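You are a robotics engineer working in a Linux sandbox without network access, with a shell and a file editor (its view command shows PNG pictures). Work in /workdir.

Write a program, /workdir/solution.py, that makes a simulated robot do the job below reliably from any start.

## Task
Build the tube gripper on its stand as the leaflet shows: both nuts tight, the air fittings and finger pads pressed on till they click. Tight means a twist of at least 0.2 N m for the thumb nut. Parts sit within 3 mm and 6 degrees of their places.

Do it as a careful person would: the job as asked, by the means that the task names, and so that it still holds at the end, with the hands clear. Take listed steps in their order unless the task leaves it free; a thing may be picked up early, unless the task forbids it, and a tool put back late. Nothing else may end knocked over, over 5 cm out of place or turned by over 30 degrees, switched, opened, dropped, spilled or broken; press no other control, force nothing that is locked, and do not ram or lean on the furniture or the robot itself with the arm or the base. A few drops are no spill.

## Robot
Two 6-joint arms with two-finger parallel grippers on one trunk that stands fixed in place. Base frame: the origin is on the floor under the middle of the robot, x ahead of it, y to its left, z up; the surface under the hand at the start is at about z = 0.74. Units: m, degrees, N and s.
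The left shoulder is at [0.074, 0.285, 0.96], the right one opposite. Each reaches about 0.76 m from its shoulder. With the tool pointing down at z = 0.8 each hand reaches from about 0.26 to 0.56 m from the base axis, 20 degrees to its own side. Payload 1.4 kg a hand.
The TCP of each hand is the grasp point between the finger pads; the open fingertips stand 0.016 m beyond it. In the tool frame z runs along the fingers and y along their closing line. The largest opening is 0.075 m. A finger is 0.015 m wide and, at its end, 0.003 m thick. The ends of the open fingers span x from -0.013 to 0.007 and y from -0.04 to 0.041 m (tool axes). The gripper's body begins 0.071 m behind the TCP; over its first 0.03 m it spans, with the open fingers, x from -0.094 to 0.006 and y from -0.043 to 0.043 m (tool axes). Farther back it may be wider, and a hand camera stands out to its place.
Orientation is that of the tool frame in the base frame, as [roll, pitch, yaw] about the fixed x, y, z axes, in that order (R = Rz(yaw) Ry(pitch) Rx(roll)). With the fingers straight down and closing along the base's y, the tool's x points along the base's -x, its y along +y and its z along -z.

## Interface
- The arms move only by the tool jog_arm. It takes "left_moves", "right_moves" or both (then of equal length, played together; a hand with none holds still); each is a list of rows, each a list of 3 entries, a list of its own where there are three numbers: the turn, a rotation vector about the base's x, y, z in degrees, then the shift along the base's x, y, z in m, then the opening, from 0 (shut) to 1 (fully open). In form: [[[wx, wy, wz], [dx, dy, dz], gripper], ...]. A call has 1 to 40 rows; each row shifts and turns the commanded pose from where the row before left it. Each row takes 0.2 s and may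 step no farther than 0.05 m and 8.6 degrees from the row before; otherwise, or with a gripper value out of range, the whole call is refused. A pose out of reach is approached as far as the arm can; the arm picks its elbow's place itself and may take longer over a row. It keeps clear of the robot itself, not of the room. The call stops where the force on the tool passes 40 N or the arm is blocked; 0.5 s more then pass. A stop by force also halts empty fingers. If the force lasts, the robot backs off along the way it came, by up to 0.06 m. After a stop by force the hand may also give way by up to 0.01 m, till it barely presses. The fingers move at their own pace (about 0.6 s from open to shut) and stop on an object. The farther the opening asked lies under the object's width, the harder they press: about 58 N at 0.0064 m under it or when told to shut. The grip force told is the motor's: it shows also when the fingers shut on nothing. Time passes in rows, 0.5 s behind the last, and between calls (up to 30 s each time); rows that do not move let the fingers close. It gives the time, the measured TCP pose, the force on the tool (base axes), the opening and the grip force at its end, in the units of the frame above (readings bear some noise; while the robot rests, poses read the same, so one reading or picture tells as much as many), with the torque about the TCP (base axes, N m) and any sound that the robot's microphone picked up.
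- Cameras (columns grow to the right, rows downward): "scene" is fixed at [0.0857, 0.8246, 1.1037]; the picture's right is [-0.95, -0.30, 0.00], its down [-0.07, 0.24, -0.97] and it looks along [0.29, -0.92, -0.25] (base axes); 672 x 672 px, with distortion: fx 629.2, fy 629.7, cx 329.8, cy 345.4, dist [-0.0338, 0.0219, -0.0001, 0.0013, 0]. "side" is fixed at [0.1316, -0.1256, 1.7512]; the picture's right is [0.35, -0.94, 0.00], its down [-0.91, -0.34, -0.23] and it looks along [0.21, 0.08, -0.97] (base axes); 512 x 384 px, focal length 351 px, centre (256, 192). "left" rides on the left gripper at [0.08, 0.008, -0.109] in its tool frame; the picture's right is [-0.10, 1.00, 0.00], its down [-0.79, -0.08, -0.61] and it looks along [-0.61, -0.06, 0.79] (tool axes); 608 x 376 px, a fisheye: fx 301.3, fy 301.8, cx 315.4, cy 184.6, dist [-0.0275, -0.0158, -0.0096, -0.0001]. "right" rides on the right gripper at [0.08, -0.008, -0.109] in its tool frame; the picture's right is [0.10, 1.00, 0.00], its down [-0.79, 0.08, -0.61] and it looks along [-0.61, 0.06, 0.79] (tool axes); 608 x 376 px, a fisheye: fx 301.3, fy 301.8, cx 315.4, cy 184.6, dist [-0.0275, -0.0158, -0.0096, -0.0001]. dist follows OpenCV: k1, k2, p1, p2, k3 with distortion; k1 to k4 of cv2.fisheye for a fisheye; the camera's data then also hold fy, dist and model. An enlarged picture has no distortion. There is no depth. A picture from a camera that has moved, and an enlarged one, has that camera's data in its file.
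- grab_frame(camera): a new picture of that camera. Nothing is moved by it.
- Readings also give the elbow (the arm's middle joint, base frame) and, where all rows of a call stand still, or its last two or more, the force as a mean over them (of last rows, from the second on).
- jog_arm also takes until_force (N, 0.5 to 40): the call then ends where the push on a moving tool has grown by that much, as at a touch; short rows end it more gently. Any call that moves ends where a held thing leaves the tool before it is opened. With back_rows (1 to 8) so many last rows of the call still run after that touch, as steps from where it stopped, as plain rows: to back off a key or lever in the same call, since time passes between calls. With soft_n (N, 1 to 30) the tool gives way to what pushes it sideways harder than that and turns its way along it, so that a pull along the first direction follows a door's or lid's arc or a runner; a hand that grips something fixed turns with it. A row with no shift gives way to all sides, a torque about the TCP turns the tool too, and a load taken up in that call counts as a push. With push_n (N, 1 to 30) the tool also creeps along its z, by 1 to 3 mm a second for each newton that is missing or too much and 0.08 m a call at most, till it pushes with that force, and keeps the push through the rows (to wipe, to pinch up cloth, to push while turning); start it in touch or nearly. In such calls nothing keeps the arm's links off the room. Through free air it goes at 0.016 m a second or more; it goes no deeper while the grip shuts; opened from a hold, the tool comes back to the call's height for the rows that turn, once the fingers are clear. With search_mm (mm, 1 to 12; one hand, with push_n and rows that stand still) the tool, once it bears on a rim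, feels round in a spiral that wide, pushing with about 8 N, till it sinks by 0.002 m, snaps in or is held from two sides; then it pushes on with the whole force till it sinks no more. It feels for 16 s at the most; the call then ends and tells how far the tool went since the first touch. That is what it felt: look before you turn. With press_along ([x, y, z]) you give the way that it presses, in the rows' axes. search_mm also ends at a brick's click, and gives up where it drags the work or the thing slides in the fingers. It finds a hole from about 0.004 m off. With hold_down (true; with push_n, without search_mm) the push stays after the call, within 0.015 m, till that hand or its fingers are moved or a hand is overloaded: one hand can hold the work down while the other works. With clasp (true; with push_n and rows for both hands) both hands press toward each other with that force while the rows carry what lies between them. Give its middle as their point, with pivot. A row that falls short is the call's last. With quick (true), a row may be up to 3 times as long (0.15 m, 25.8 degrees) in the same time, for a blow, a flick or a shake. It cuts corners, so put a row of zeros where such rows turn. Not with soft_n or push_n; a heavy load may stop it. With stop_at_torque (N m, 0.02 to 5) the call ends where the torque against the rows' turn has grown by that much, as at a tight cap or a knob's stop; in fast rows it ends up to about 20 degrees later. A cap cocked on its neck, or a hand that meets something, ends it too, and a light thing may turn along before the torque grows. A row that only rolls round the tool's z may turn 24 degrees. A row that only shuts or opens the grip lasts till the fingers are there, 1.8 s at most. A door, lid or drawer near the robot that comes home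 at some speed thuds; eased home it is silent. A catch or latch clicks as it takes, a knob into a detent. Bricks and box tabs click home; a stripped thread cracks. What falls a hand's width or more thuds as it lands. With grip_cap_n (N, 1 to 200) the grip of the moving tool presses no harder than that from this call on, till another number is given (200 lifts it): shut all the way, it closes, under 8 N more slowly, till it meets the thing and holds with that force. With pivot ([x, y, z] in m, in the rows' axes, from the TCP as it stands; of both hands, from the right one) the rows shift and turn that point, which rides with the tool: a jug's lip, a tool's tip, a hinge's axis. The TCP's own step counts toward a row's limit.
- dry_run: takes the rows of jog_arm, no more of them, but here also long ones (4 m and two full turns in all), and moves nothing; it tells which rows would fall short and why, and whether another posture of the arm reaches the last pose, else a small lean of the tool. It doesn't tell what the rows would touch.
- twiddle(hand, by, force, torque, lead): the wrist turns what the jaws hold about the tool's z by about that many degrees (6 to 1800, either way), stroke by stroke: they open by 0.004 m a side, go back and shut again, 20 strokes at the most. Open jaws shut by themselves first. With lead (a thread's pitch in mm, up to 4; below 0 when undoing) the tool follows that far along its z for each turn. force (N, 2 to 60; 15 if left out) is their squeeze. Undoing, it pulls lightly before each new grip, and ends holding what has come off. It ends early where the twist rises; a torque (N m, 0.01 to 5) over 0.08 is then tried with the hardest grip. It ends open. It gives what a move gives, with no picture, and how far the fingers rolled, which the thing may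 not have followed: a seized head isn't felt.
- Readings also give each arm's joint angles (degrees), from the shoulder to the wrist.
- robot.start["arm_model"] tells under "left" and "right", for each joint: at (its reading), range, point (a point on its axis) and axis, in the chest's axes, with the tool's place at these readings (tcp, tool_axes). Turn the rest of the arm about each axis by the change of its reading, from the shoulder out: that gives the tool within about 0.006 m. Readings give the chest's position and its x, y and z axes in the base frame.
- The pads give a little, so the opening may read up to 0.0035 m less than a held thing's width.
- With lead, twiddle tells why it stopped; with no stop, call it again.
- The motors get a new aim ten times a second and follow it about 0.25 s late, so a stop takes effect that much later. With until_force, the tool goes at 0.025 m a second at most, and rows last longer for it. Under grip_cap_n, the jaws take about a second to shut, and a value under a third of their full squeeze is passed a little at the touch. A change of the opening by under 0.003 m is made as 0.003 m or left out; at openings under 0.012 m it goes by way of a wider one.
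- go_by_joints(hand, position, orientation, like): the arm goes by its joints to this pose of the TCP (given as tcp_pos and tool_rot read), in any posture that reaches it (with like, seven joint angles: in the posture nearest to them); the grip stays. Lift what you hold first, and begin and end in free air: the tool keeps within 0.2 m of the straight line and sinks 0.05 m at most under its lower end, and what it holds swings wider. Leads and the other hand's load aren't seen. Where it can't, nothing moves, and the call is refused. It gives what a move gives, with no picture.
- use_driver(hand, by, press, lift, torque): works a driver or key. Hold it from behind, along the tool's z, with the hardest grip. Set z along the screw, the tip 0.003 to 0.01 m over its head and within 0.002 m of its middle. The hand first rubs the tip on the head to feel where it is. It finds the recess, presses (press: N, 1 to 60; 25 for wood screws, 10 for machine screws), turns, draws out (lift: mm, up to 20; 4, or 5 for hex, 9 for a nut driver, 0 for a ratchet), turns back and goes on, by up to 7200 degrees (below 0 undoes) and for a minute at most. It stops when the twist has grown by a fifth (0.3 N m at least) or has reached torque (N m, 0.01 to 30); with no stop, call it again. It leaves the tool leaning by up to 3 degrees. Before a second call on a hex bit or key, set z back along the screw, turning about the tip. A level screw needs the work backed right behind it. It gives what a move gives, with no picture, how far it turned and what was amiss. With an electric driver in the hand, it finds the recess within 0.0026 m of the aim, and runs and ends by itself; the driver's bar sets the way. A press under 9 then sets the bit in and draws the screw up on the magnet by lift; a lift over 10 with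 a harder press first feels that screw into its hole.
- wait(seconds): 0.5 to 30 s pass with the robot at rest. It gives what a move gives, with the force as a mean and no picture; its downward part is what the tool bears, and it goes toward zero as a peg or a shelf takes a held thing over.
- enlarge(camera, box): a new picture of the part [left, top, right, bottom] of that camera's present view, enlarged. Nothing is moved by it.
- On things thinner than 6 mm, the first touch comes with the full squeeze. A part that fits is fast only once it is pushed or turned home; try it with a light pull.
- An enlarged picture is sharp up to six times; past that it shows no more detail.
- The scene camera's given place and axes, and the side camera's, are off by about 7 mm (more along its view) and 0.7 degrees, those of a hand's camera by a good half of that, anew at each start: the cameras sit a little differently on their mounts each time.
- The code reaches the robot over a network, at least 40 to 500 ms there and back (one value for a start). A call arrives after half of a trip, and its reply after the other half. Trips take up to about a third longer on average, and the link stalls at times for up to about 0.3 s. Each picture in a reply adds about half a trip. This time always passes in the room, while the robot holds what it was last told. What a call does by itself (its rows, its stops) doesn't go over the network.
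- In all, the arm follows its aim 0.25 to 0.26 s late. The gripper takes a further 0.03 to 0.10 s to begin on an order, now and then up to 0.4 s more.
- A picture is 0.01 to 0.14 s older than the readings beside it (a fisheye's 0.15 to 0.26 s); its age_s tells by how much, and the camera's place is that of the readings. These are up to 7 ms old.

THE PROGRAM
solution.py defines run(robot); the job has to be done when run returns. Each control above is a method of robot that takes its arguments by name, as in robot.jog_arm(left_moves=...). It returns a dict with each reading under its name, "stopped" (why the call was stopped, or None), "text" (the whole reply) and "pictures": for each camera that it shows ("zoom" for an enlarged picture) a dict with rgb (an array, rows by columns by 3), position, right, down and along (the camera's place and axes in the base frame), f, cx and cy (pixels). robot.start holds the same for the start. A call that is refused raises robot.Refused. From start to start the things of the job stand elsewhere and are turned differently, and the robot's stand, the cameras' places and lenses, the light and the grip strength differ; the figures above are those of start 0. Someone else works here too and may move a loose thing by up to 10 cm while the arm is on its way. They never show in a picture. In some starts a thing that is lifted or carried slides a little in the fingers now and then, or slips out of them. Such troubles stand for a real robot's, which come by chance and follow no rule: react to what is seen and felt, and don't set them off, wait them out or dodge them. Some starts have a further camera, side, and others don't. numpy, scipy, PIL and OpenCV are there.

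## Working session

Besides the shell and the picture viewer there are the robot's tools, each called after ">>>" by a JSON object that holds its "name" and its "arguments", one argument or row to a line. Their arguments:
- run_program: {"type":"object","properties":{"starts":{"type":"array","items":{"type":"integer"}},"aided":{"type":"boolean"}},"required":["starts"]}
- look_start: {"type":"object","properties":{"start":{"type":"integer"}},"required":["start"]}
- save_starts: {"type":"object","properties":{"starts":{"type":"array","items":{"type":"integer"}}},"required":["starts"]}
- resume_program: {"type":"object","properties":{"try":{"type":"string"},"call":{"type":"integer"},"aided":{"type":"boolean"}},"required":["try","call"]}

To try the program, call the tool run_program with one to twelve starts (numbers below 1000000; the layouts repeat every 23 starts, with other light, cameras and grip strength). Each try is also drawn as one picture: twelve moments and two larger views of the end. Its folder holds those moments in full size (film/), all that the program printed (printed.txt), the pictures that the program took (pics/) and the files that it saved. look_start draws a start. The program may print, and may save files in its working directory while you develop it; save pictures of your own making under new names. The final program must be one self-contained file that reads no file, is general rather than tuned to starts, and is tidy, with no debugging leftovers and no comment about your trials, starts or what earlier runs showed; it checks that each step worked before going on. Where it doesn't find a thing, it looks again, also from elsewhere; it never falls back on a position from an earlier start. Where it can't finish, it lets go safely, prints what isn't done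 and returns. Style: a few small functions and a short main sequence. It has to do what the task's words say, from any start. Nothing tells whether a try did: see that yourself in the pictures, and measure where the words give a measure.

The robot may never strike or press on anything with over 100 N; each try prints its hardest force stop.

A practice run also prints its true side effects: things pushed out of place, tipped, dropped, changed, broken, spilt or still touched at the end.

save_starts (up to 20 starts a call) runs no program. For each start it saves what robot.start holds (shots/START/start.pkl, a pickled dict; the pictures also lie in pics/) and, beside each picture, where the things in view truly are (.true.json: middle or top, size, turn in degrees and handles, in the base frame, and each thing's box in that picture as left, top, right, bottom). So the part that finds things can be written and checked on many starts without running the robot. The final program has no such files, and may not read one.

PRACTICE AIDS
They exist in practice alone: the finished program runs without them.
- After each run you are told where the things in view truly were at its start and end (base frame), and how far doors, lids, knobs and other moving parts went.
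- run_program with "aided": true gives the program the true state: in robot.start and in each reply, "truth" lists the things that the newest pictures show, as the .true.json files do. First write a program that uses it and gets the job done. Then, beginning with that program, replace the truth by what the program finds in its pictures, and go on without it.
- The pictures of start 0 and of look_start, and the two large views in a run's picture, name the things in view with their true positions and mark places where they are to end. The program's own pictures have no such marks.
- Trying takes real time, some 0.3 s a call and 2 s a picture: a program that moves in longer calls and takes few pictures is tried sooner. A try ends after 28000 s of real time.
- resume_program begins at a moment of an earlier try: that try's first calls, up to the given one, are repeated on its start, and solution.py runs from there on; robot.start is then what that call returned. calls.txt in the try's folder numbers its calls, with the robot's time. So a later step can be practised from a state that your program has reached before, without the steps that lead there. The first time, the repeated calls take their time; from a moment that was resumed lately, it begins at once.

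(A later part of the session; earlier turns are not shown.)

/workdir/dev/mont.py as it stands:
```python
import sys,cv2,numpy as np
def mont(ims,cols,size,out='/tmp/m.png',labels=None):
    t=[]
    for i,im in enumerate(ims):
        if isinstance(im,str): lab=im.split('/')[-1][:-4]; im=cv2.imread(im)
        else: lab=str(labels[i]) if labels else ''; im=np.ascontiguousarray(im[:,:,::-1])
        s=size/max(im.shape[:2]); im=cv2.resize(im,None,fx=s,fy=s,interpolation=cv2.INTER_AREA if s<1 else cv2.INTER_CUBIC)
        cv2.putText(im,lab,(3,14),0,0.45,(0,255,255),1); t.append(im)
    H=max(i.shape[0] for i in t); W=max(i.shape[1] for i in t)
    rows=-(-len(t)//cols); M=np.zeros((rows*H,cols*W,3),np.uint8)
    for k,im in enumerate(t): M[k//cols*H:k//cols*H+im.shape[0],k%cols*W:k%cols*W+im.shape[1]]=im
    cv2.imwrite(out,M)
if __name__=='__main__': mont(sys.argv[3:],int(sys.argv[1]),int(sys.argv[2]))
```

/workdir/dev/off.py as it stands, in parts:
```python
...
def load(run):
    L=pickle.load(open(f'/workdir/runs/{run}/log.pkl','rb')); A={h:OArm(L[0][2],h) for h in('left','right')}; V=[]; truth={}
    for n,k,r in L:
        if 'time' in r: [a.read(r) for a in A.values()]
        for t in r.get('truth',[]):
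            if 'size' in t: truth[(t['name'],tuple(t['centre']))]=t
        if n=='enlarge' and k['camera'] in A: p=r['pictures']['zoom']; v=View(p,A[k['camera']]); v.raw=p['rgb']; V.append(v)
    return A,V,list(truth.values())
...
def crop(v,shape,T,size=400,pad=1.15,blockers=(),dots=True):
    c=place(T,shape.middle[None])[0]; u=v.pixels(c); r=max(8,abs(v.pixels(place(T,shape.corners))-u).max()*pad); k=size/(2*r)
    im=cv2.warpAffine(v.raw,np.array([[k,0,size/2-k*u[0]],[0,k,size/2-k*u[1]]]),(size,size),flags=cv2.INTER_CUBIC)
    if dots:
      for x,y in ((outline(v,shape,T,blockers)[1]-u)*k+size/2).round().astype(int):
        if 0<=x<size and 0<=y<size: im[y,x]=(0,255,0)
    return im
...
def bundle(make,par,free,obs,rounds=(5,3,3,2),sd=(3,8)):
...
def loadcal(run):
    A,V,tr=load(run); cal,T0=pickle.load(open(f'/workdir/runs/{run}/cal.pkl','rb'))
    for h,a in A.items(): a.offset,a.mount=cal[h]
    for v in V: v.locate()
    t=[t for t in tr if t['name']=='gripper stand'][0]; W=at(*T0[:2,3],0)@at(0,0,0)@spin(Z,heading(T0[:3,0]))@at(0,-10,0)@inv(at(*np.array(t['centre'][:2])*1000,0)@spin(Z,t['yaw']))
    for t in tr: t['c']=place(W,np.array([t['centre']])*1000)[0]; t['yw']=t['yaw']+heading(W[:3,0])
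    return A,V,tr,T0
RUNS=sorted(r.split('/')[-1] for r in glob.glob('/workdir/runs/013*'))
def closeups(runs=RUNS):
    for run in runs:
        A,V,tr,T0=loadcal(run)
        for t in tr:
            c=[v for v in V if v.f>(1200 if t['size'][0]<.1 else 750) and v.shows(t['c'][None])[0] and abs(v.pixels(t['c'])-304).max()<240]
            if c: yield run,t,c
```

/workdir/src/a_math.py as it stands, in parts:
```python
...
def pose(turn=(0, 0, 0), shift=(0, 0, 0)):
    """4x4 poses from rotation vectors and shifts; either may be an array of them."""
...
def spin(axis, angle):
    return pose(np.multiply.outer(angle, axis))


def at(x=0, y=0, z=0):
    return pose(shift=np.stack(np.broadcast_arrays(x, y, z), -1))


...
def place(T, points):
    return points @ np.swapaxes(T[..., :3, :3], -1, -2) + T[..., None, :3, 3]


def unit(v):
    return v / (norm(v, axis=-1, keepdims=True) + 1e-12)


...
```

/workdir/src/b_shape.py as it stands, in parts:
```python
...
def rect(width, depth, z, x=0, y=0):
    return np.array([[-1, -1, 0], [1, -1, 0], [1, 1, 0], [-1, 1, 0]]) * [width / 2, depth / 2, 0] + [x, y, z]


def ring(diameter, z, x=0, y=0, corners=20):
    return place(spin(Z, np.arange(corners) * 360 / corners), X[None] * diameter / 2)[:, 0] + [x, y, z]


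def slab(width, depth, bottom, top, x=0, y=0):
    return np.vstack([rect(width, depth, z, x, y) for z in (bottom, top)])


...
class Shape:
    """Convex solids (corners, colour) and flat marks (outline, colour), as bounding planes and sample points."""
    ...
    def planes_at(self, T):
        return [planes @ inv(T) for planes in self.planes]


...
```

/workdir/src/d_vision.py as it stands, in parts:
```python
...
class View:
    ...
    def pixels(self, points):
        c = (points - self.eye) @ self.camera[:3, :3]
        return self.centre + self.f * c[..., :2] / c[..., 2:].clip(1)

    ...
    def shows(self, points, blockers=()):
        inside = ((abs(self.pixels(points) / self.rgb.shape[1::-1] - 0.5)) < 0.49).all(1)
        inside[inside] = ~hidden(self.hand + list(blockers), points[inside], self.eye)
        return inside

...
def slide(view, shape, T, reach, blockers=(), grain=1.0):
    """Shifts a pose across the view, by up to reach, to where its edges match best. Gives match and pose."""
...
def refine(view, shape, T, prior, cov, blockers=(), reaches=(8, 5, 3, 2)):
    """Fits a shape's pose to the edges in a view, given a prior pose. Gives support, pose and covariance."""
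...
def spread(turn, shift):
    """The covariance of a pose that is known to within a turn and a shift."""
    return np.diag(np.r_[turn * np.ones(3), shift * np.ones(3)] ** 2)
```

View /tmp/m.png

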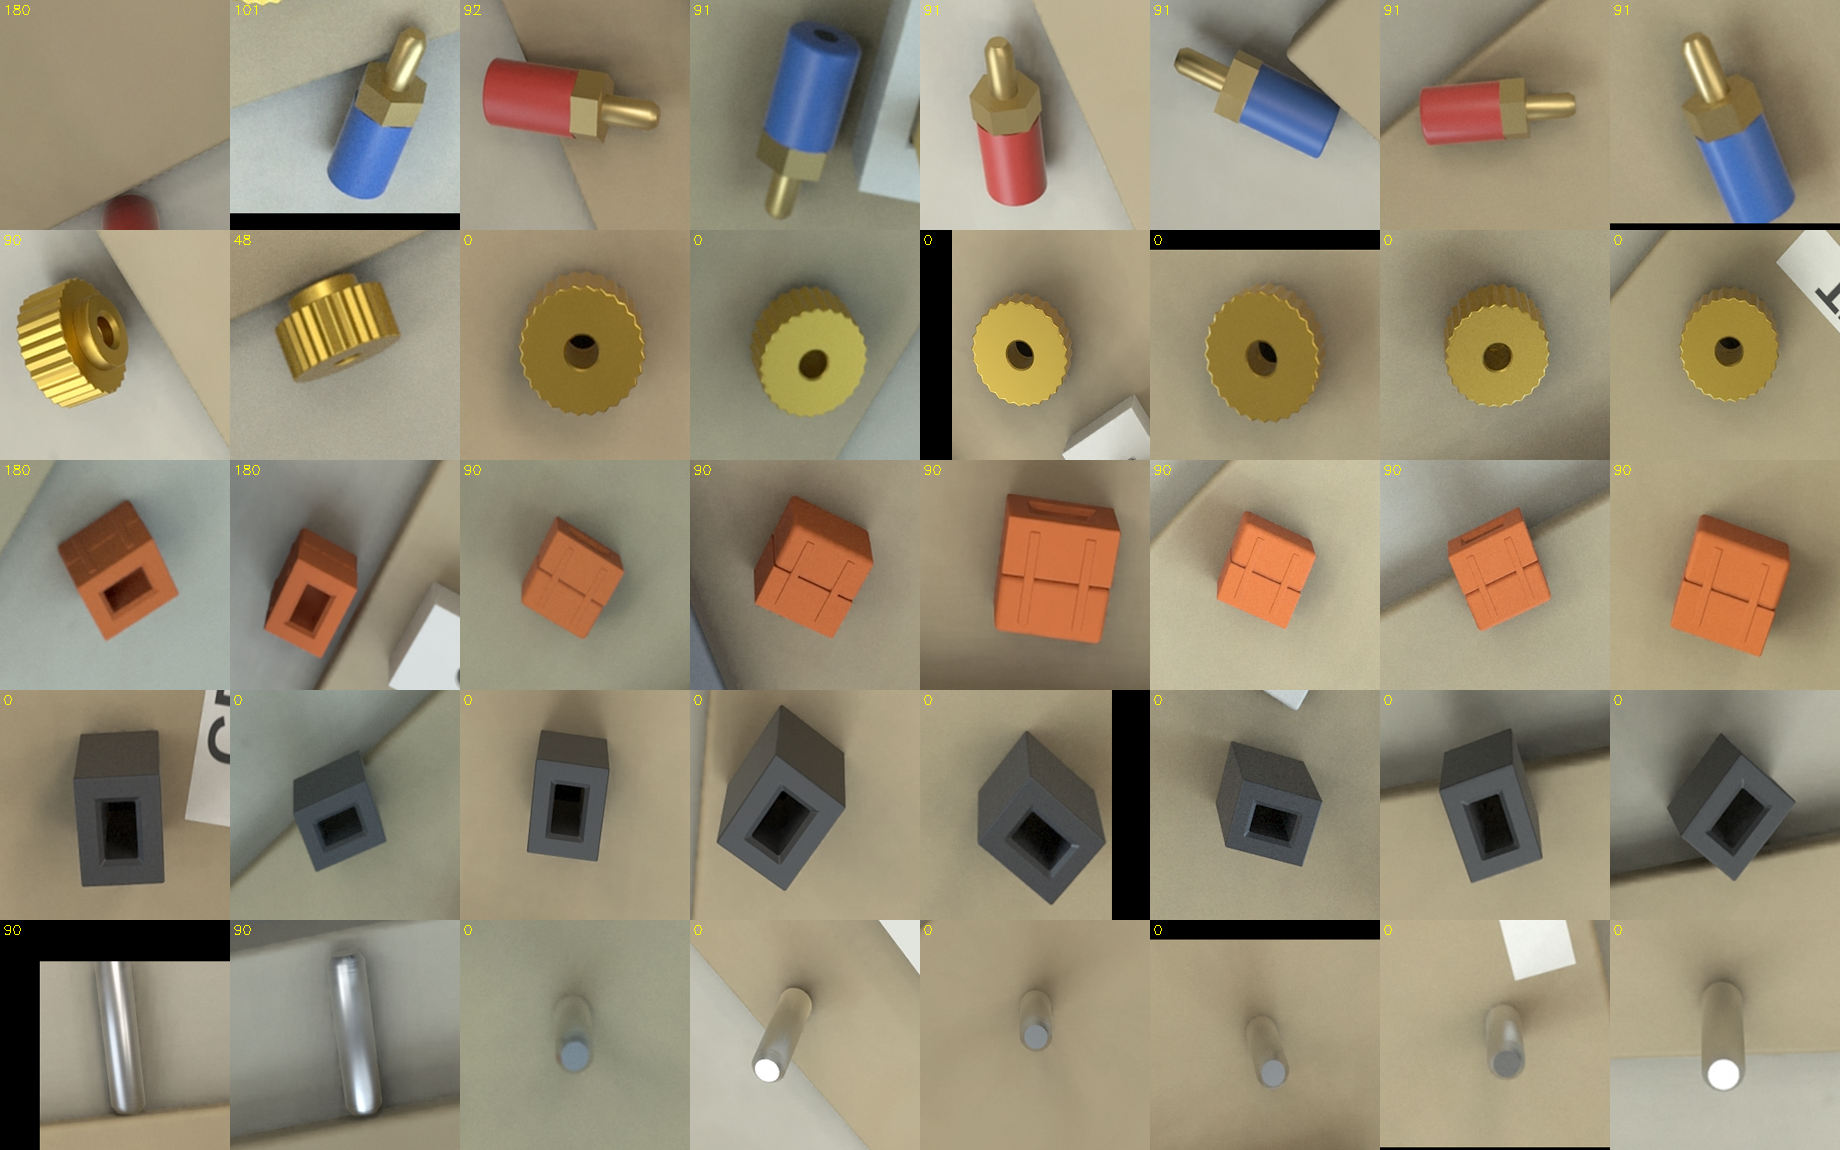

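```bash
cd /workdir/dev; cat > g5.py <<'E'
from off import *
def flip(o): return o[::-1]
def side(o,x): return np.c_[np.full(len(o),x),o[:,0],o[:,1]][::1 if x>0 else -1]
M={}
M['pin']=(lambda p:Shape([(np.vstack([rod(p['d'],p['c'],32-p['c']),rod(p['e'],0,32)]),ANY)],step=.7),dict(d=8,c=1.3,e=5.8),[(0,0),(90,0)])
M['fitting']=(lambda p:Shape([(np.vstack([rod(p['s'],p['c'],p['z1']),ring(p['e'],p['z0'])]),GOLD),(rod(p['h'],p['z1'],p['z2']),GOLD),(rod(p['b'],p['z2'],38),RED)],[(ring(p['o'],38),BLACK)],.7),dict(s=6,c=2,e=3.5,z0=0,z1=14,z2=20,h=14,b=13,o=5),[(90,0)])
M['nut']=(lambda p:Shape([(rod(p['c'],p['z0'],p['z']),GOLD),(rod(p['d'],p['z'],16,corners=32),GOLD)],[(ring(p['o'],16),BLACK),(flip(ring(p['o'],p['z0'])),BLACK)],.7),dict(c=14,z=4,z0=0,d=25.5,o=6.2),[(0,0),(48,0),(90,0)])
M['pad']=(lambda p:Shape([(slab(p['w'],p['d'],0,p['s']),ORANGE),(slab(p['w'],p['d'],p['s'],p['h']),ORANGE)],[(flip(rect(p['a'],p['b'],0)),ORANGE)],.7),dict(w=16,d=20,h=19.8,s=12,a=8.6,b=12.6),[(90,0),(180,0)])
M['finger']=(lambda p:Shape([(slab(p['w'],p['d'],0,34),BLACK)],[(flip(rect(p['a'],p['b'],0)),BLACK),(rect(p['a'],p['b'],34),BLACK)],.7),dict(w=16,d=20,a=6.6,b=10.6),[(0,0),(90,0)])
M['sensor']=(lambda p:Shape([(slab(p['w'],p['d'],p['z0'],p['s']),YELLOW),(slab(p['w2'],p['d2'],p['s'],44),BLACK)],[],.7),dict(w=10,d=8,w2=10,d2=8,s=38,z0=14),[(0,0)])
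M['plate']=(lambda p:Shape([(slab(p['w'],p['d'],p['z'],12,0,p['y']),BLUE)],[(ring(p['a'],12,s*62),BLACK) for s in(-1,1)]+[(ring(p['b'],12,s*36,p['hy']),BLACK) for s in(-1,1)],2),dict(w=152,d=44,y=0,z=0,a=7,b=9,hy=11),[(0,0)])
def body(p):
    so=[(slab(152,p['fd'],0,p['fz']),GREY),(slab(p['hw'],p['hd'],p['fz'],p['hz']),GREY),(slab(p['rw'],p['rd'],p['hz'],p['rz']),GREY),(slab(p['sw'],p['sy']-15,p['s0'],p['s1'],0,(p['sy']+15)/2),BLACK),(slab(p['pw'],p['py']-15,p['p0'],p['p1'],0,-(p['py']+15)/2),GREY)]; mk=[]
    for s,c in((-1,RED),(1,BLUE)):
        so+=[(slab(p['jw'],p['jd'],p['rz'],p['jz'],s*p['jx']),GREY),(slab(p['tw'],p['td'],p['jz'],p['tz'],s*p['tx']),GREY)]
        mk+=[(ring(p['a'],p['fz'],s*62),BLACK),(ring(p['b'],p['fz'],s*36,11),BLACK),(rect(p['ha'],p['hb'],p['s1'],s*p['hx'],p['hy']),BLACK),(ring(p['rg'],p['p1'],s*p['px'],-p['qy']),c),(ring(p['ri'],p['p1'],s*p['px'],-p['qy']),GREY)]
    return Shape(so,mk,1.5)
M['body']=(body,dict(fd=40,fz=6,hw=46,hd=30,hz=62,rw=60,rd=16,rz=68,sw=58,sy=41,s0=26,s1=54,pw=58,py=53,p0=32,p1=48,jw=18,jd=20,jz=76,jx=18,tw=6,td=10,tz=119,tx=18,a=6.6,b=8.6,ha=10.4,hb=8.4,hx=16,hy=31,rg=20,ri=8,px=16,qy=40),[(0,0)])
if __name__=='__main__':
  obs={k:[] for k in M}; shapes={k:M[k][0](M[k][1]) for k in M}; t0=time.time()
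  for run,t,c in closeups():
    k=t['name'].split()[-1]
    if k not in M: continue
    m=shapes[k]; v=c[0]; H=[]
    if k in('body','plate','sensor'):
        for a in([(0,0)] if t['tilt']<3 else [(t['tilt'],0),(-t['tilt'],0),(0,t['tilt']),(0,-t['tilt'])]): H.append(spin(Z,t['yw'])@pose([a[0],a[1],0]))
    else: H=[spin(Z,a)@spin(Y,t['tilt']) for a in range(0,360,10)] if t['tilt'] or k=='finger' else [np.eye(4)]
    mid=m.middle if k!='sensor' else [0,0,22]
    H=sorted([slide(v,m,at(*t['c'])@R@at(*-np.array(mid)),14) for R in H],key=lambda c:-c[0])[:4]
    s,T,C=max([refine(v,m,T,T,spread(3,[3,3,3]),(),(8,5,3,2)) for _,T in H],key=lambda c:c[0]); obs[k].append([v,T,(),s,t,run])
  print(time.time()-t0); ims=[]; lab=[]
  for k,o in obs.items():
    print(k,np.array([a[3] for a in o])); good=[a[:3] for a in o if a[3]>np.median([a[3] for a in o])-.12]; par=bundle(M[k][0],M[k][1],list(M[k][1]),good,(4,3,3,2,2),(2,2)); m=M[k][0](par)
    for v,T,_ in good[:8 if k not in('sensor','plate','body') else 3]: ims.append(crop(v,m,T,230)); lab.append(k)
  mont(ims[:48],8,230,labels=lab)
  pickle.dump({k:[(a[5],a[4],a[1],a[3]) for a in o] for k,o in obs.items()},open('g5.pkl','wb'))
E
rm -f /tmp/m.png; time python g5.py
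```

```text
6.882871866226196
pin [0.75 0.5  0.85 0.8  0.78 0.75 0.83 0.85 0.42 0.78 0.86 0.77 0.71 0.79]
{'d': (8.04, 0.02), 'c': (1.59, 0.07), 'e': (5.67, 0.03)}
fitting [0.54 0.54 0.64 0.68 0.61 0.51 0.55 0.63 0.5  0.54 0.51 0.65 0.14 0.49]
{'s': (5.8, 0.03), 'c': (1.27, 0.08), 'e': (3.52, 0.17), 'z0': (-0.8, 0.08), 'z1': (13.17, 0.05), 'z2': (19.05, 0.04), 'h': (13.98, 0.04), 'b': (13.37, 0.03), 'o': (5.63, 0.21)}
nut [0.65 0.68 0.65 0.6  0.64 0.69 0.67 0.66 0.72 0.7  0.65 0.58 0.76 0.71]
{'c': (14.5, 0.26), 'z': (4.37, 0.05), 'z0': (0.1, 0.08), 'd': (25.53, 0.07), 'o': (7.3, 0.04)}
pad [0.65 0.76 0.62 0.71 0.62 0.76 0.73 0.77 0.63 0.73 0.72 0.64 0.65 0.61]
{'w': (15.96, 0.06), 'd': (19.95, 0.06), 'h': (19.84, 0.06), 's': (11.7, 0.05), 'a': (8.51, 0.08), 'b': (12.61, 0.09)}
finger [0.93 0.85 0.92 0.89 0.85 0.89 0.89 0.87 0.88 0.92 0.91 0.87 0.9  0.86]
{'w': (15.93, 0.05), 'd': (19.87, 0.06), 'a': (6.43, 0.03), 'b': (10.42, 0.05)}
sensor [0.69 0.65 0.81 0.71 0.74 0.75 0.75 0.67 0.82 0.76 0.79 0.67 0.72 0.79]
{'w': (9.96, 0.03), 'd': (7.96, 0.03), 'w2': (9.85, 0.03), 'd2': (7.77, 0.03), 's': (36.79, 0.08), 'z0': (15.28, 0.36)}
plate []
{'w': (152.0, 1.83), 'd': (44.0, 1.83), 'y': (0.0, 1.83), 'z': (0.0, 1.83), 'a': (7.0, 1.83), 'b': (9.0, 1.83), 'hy': (11.0, 1.83)}
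body []
{'fd': (40.0, 1.83), 'fz': (6.0, 1.83), 'hw': (46.0, 1.83), 'hd': (30.0, 1.83), 'hz': (62.0, 1.83), 'rw': (60.0, 1.83), 'rd': (16.0, 1.83), 'rz': (68.0, 1.83), 'sw': (58.0, 1.83), 'sy': (41.0, 1.83), 's0': (26.0, 1.83), 's1': (54.0, 1.83), 'pw': (58.0, 1.83), 'py': (53.0, 1.83), 'p0': (32.0, 1.83), 'p1': (48.0, 1.83), 'jw': (18.0, 1.83), 'jd': (20.0, 1.83), 'jz': (76.0, 1.83), 'jx': (18.0, 1.83), 'tw': (6.0, 1.83), 'td': (10.0, 1.83), 'tz': (119.0, 1.83), 'tx': (18.0, 1.83), 'a': (6.6, 1.83), 'b': (8.6, 1.83), 'ha': (10.4, 1.83), 'hb': (8.4, 1.83), 'hx': (16.0, 1.83), 'hy': (31.0, 1.83), 'rg': (20.0, 1.83), 'ri': (8.0, 1.83), 'px': (16.0, 1.83), 'qy': (40.0, 1.83)}
real	0m19.262s
user	0m18.873s
sys	0m0.576s
```

View /tmp/m.png

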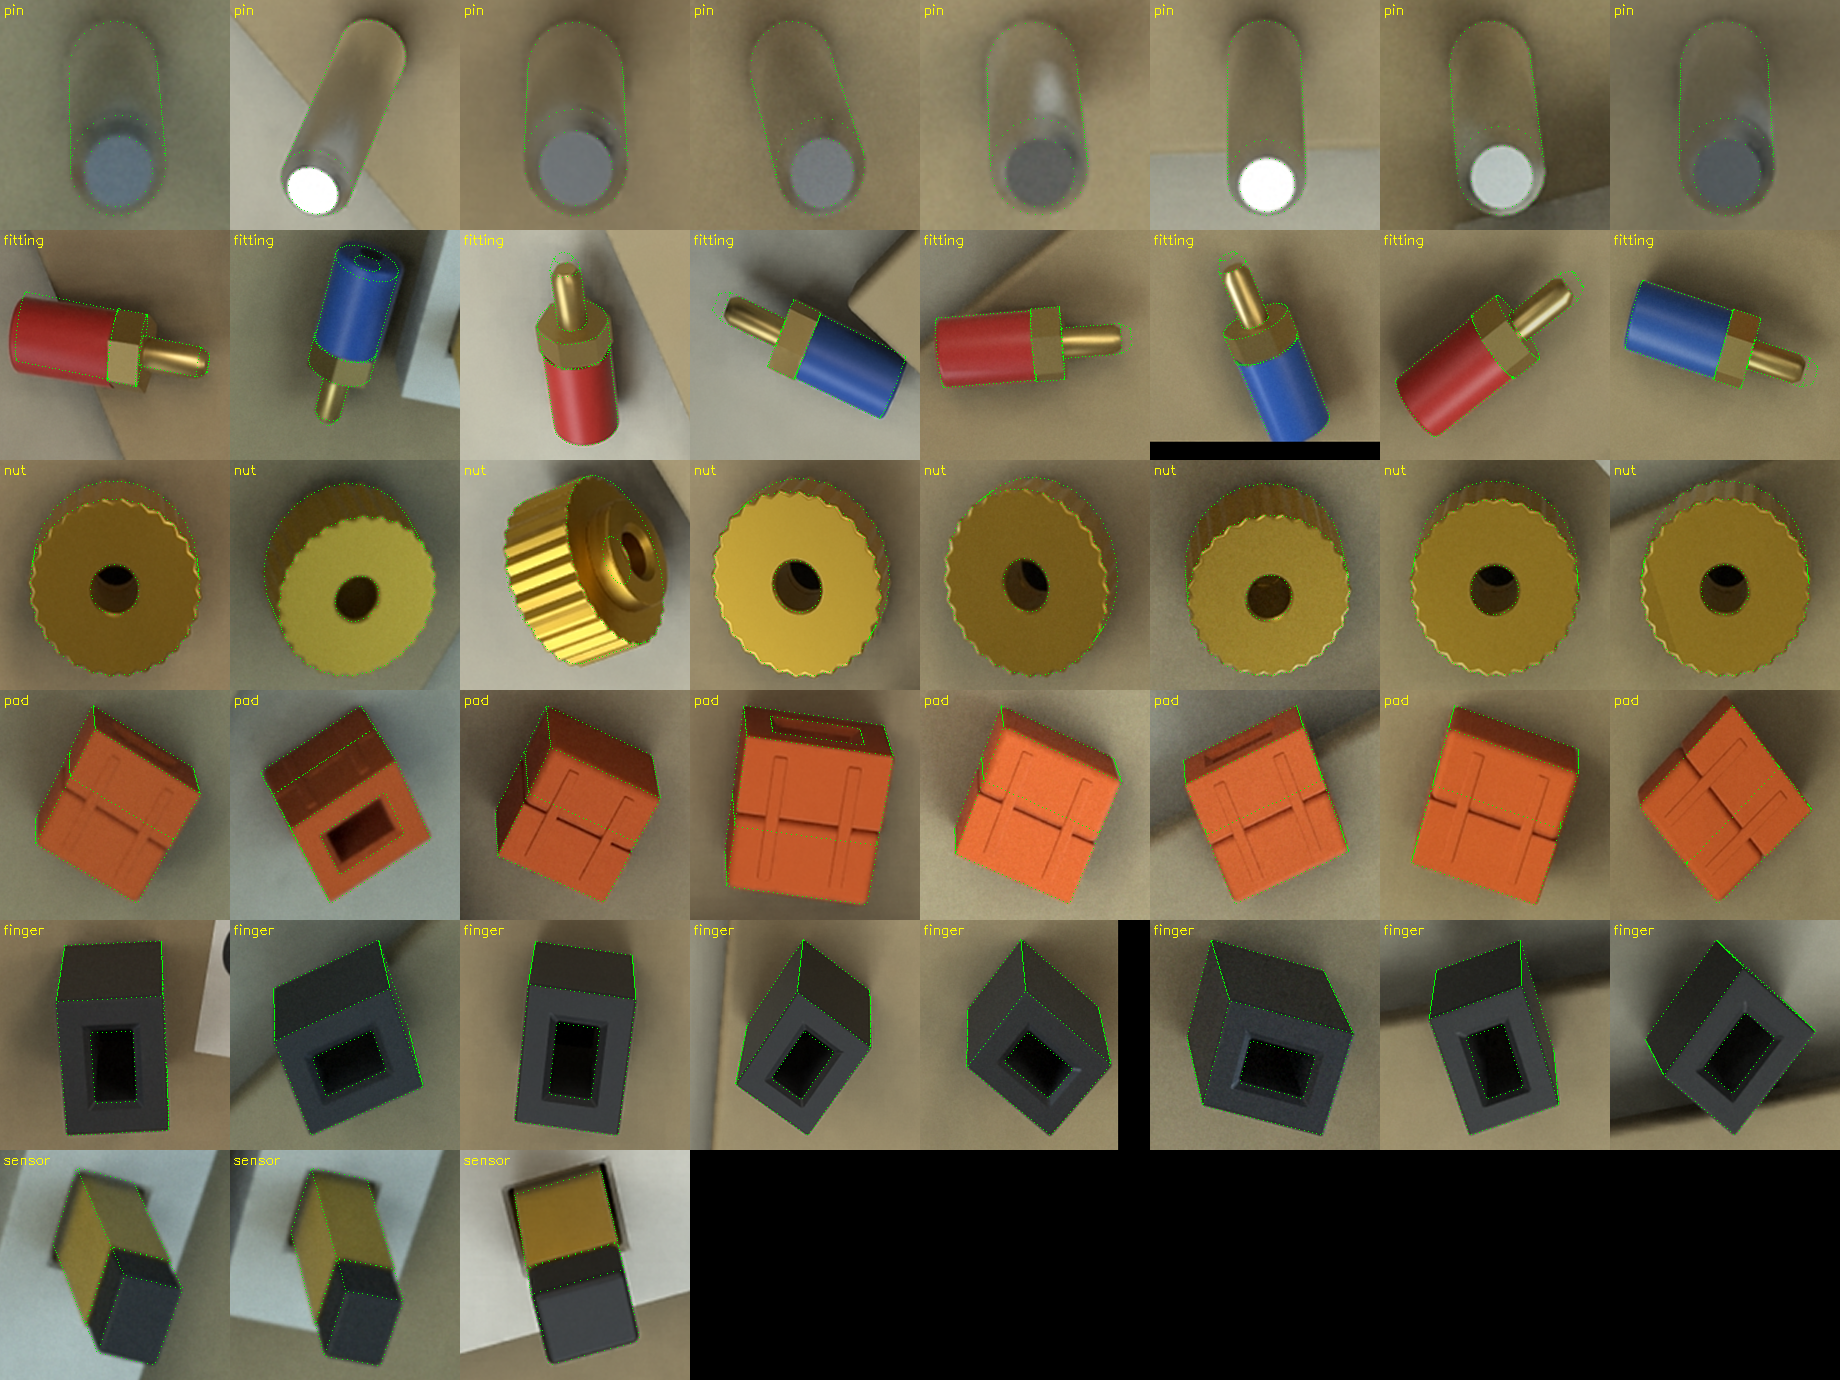

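```bash
cd /workdir/dev; cat >> off.py <<'E'
def ortho(v,T,x0,x1,y0,y1,k,grid=0):
    gx,gy=np.meshgrid(np.arange(x0,x1,1/k),np.arange(y1,y0,-1/k)); P=place(T,np.stack([gx,gy,0*gx],-1).reshape(-1,3)); u=v.pixels(P).reshape(*gx.shape,2).astype(np.float32)
    im=cv2.remap(v.raw,u,None,cv2.INTER_CUBIC)
    if grid:
        for x in np.arange(np.ceil(x0/grid)*grid,x1,grid):
            for y in np.arange(np.ceil(y0/grid)*grid,y1,grid):
                if int((y1-y)*k)<im.shape[0]: cv2.circle(im,(int((x-x0)*k),int((y1-y)*k)),1,(0,255,0) if x and y else (255,0,255),-1)
    return im
E
cat > g6.py <<'E'
from off import *
O=pickle.load(open('g5.pkl','rb')); ims=[]
L={r:loadcal(r) for r in RUNS}
for run,t,T,s in sorted(O['pad'],key=lambda o:-o[3])[:9]:
    if t['tilt']!=90: continue
    v=[v for v in L[run][1] if v.f>1200 and abs(v.pixels(t['c'])-304).max()<240][0]; sg=np.sign(T[2,0]); F=np.eye(4); F[:3]=np.c_[Y*sg,Z,X*sg,[8*sg,0,0]]
    ims.append(ortho(v,T@F,-13,13,-3,23,11,2))
top=np.hstack(ims[:6]); ims=[]
for run in('013_start16','013_start7'):
    A,V,tr,T0=L[run]; b=[t for t in tr if 'board' in t['name']][0]; s=[t for t in tr if 'sensor' in t['name']]; B=at(*b['c'][:2],750)@spin(Z,b['yw']); print([place(inv(B),t['c'][None])[0] for t in s])
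    acc=np.zeros((720,850,3),np.uint8); best=np.zeros((720,850))
    for v in V:
        if v.f<600:
            gx,gy=np.meshgrid(np.arange(-400,450),np.arange(420,-300,-1)); P=place(B,np.stack([gx,gy,0*gx],-1).reshape(-1,3)); u=v.pixels(P).reshape(720,850,2)
            ok=(abs(u-304).max(2)<300)&(((P-v.eye)@v.camera[:3,2])>0).reshape(720,850)&~((u[...,1]>400)&(abs(u[...,0]-304)<(u[...,1]-380))); w=ok*(-unit(P-v.eye)[:,2]).reshape(720,850); im=ortho(v,B,-400,450,-300,420,1,50); acc[w>best]=im[w>best]; best=np.maximum(w,best)
    ims.append(acc)
bot=np.hstack(ims); top=top[:,:bot.shape[1]]; cv2.imwrite('/tmp/m.png',np.vstack([np.pad(top,((0,0),(0,bot.shape[1]-top.shape[1]),(0,0))),bot])[:,:,::-1])
E
rm -f /tmp/m.png; time python g6.py
```

```text
[array([134.35,  35.08,  22.  ]), array([179.39,  35.44,  22.  ])]
[array([134.63,  34.66,  22.  ]), array([179.64,  34.87,  22.  ])]
real	0m6.729s
user	0m7.964s
sys	0m1.838s
```

View /tmp/m.png

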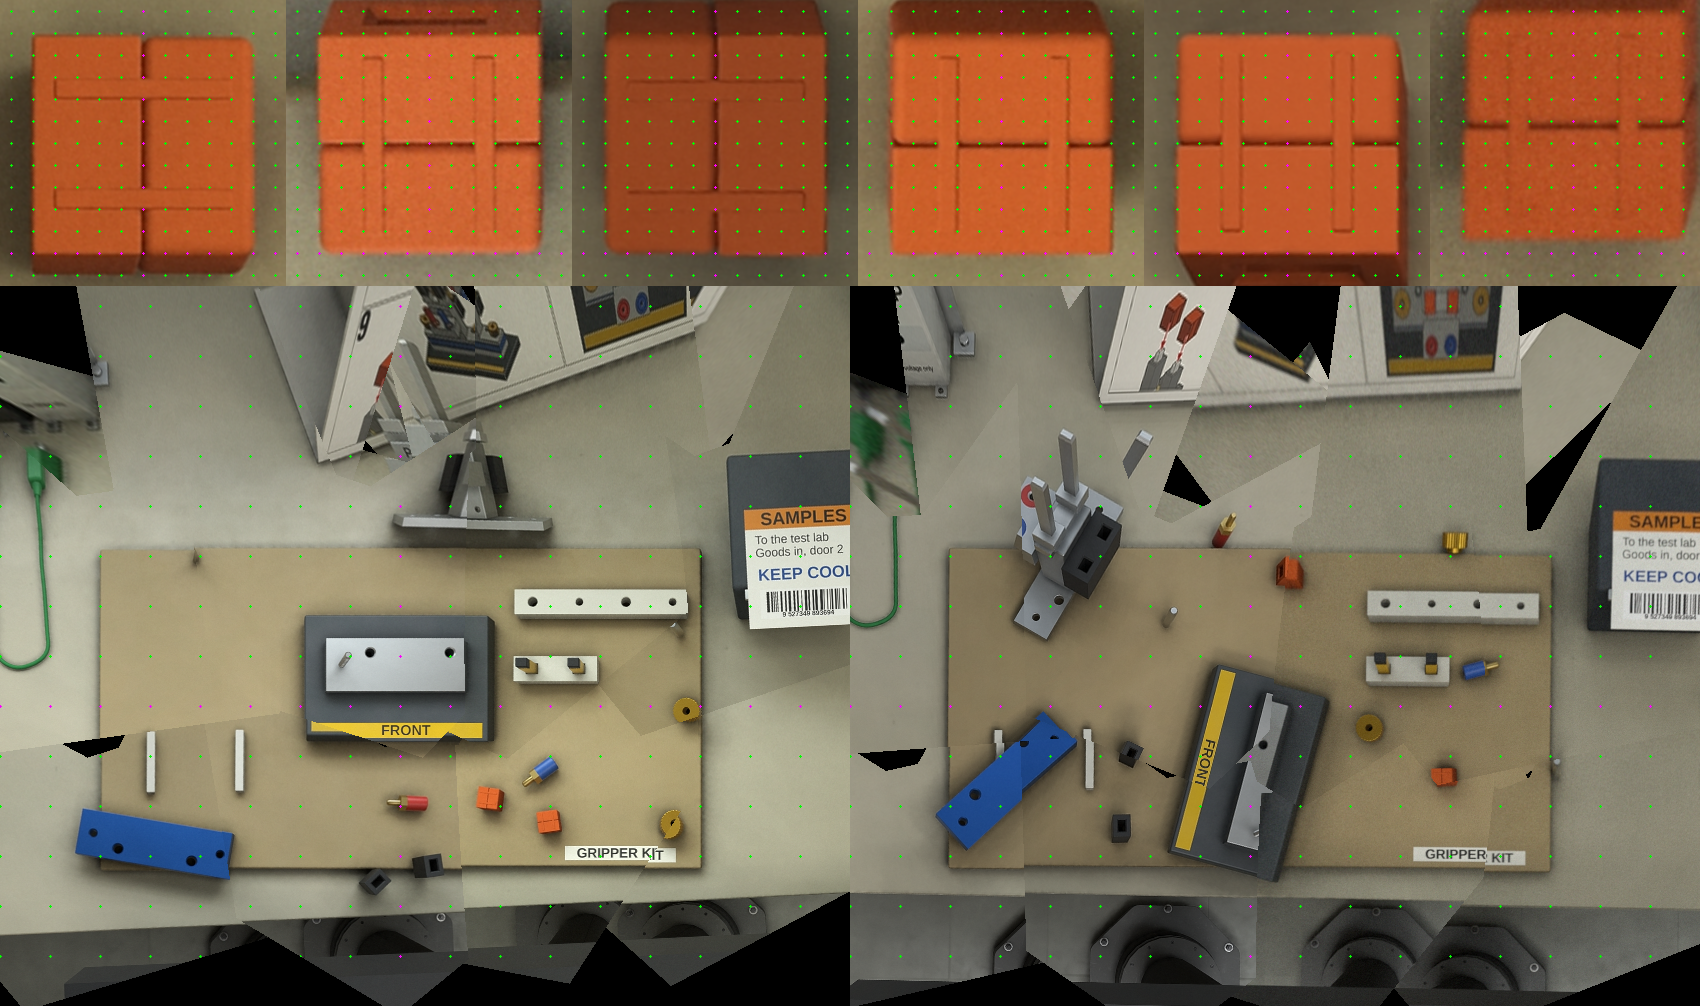

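```bash
cd /workdir/dev; cat > g7.py <<'E'
from off import *
from g5 import M
def board(p):
    so=[(slab(p['W'],p['D'],-10,0),ANY),(slab(p['rw'],p['rd'],0,p['rh'],p['rx'],p['ry']),WHITE),(slab(p['hw'],p['hd'],0,p['hh'],p['hx'],p['hy']),WHITE)]+[(slab(p['bw'],p['bd'],0,p['bh'],p[k],p['by']),WHITE) for k in('b1','b2')]
    return Shape(so,[(rect(p['lw'],p['ld'],.2,p['lx'],p['ly']),WHITE)]+[(ring(8,p['rh'],p['o%d'%i],p['ry']),BLACK) for i in range(4)],3)
M['board']=(board,dict(W=600,D=320,rw=168,rd=22,rh=14,rx=200,ry=100,hw=80,hd=22,hh=15,hx=157,hy=35,bw=8,bd=60,bh=8,b1=-248,b2=-160,by=-55,lw=110,ld=14,lx=220,ly=-148,o0=135,o1=180,o2=225,o3=268))
obs={k:[] for k in('plate','body','board')}
for run in RUNS+['012_start3','012_start17','012_start1','012_start14']:
    A,V,tr,T0=loadcal(run)
    for t in tr:
        k=t['name'].split()[-1]
        if k not in obs: continue
        m=M[k][0](M[k][1]); bl=[]
        if k=='board': bl=Shape([(slab(192,122,-31,0,0,-10),0)]).planes_at(T0)
        for v in V:
            if k=='board': H=[at(*t['c'][:2],750)@spin(Z,t['yw'])]
            else: H=[at(*t['c'])@spin(Z,t['yw'])@spin([np.cos(a),np.sin(a),0],t['tilt'])@at(*-m.middle) for a in np.arange(8 if t['tilt']>2 else 1)*np.pi/4]
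            if v.shows(place(H[0],m.faces[::10,:3])).mean()<(.7 if k!='board' else .25) or 680<v.f<700: continue
            H=sorted([slide(v,m,T,10,bl) for T in H],key=lambda c:-c[0])[:2]
            s,T,C=max([refine(v,m,T,T,spread(2,[3,3,3]),bl,(8,5,3,2)) for _,T in H],key=lambda c:c[0]); obs[k].append([v,T,bl,s])
ims=[]
for k,o in obs.items():
    print(k,np.percentile([a[3] for a in o],[10,30,50,70,90]),len(o)); good=sorted([a[:3] for a in o if a[3]>np.median([a[3] for a in o])-.05],key=lambda a:-a[0].f/norm(a[0].eye-a[1][:3,3]))[:36]
    par=bundle(M[k][0],M[k][1],list(M[k][1]),good,(5,4,3,3,2,2),(1,1.5)); m=M[k][0](par)
    for v,T,_ in good[:{'plate':2,'body':4,'board':0}[k]]: ims.append(crop(v,m,T,600,1.02))
mont(ims,3,600)
E
rm -f /tmp/m.png; time python g7.py; grep -h -o '"name": "sample label[^}]*' /workdir/shots/*/pics/000_scene.true.json
```

```text
plate [0.84 0.87 0.91 0.94 0.97] 38
{'w': (152.2, 0.08), 'd': (43.93, 0.03), 'y': (0.25, 0.04), 'z': (0.48, 0.06), 'a': (7.34, 0.06), 'b': (9.51, 0.05), 'hy': (10.95, 0.06)}
body [0.74 0.76 0.78 0.81 0.83] 69
{'fd': (39.93, 0.04), 'fz': (6.78, 0.04), 'hw': (45.13, 0.08), 'hd': (29.61, 0.07), 'hz': (61.96, 0.07), 'rw': (59.58, 0.09), 'rd': (15.48, 0.09), 'rz': (68.18, 0.06), 'sw': (57.76, 0.05), 'sy': (40.89, 0.03), 's0': (26.08, 0.06), 's1': (53.93, 0.06), 'pw': (57.88, 0.06), 'py': (52.95, 0.05), 'p0': (32.12, 0.07), 'p1': (48.07, 0.06), 'jw': (17.57, 0.06), 'jd': (19.61, 0.06), 'jz': (75.98, 0.06), 'jx': (18.03, 0.03), 'tw': (6.0, 0.04), 'td': (10.03, 0.04), 'tz': (118.86, 0.09), 'tx': (18.01, 0.02), 'a': (7.06, 0.11), 'b': (9.3, 0.12), 'ha': (10.76, 0.14), 'hb': (8.62, 0.09), 'hx': (16.07, 0.07), 'hy': (31.27, 0.05), 'rg': (20.79, 0.06), 'ri': (6.33, 0.14), 'px': (16.0, 0.04), 'qy': (40.05, 0.05)}
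board [0.6  0.64 0.69 0.73 0.78] 186
{'W': (601.45, 1.23), 'D': (318.84, 0.46), 'rw': (166.93, 1.64), 'rd': (23.91, 0.07), 'rh': (12.47, 0.08), 'rx': (202.16, 0.88), 'ry': (101.26, 0.22), 'hw': (80.21, 0.21), 'hd': (24.0, 0.07), 'hh': (14.71, 0.13), 'hx': (158.99, 0.42), 'hy': (36.25, 0.24), 'bw': (7.79, 0.12), 'bd': (58.92, 0.33), 'bh': (10.08, 0.21), 'b1': (-248.24, 0.54), 'b2': (-158.39, 0.43), 'by': (-54.54, 0.28), 'lw': (110.0, 1.83), 'ld': (14.47, 1.7), 'lx': (220.0, 1.83), 'ly': (-147.09, 1.25), 'o0': (135.92, 0.44), 'o1': (181.56, 0.48), 'o2': (226.6, 0.62), 'o3': (272.96, 1.16)}
"name": "sample label", "centre": [0.586, -0.385, 0.815], "size": [0.095, 0.095, 0.0], "yaw": -90.0, "tilt": 0, "foot_top_z": [0.814, 0.816], "box": [558, 433, 671, 479]
"name": "sample label", "centre": [0.536, -0.385, 0.815], "size": [0.095, 0.095, 0.0], "yaw": -90.0, "tilt": 0, "foot_top_z": [0.814, 0.816], "box": [506, 450, 626, 495]
real	0m31.512s
user	0m28.473s
sys	0m2.996s
```

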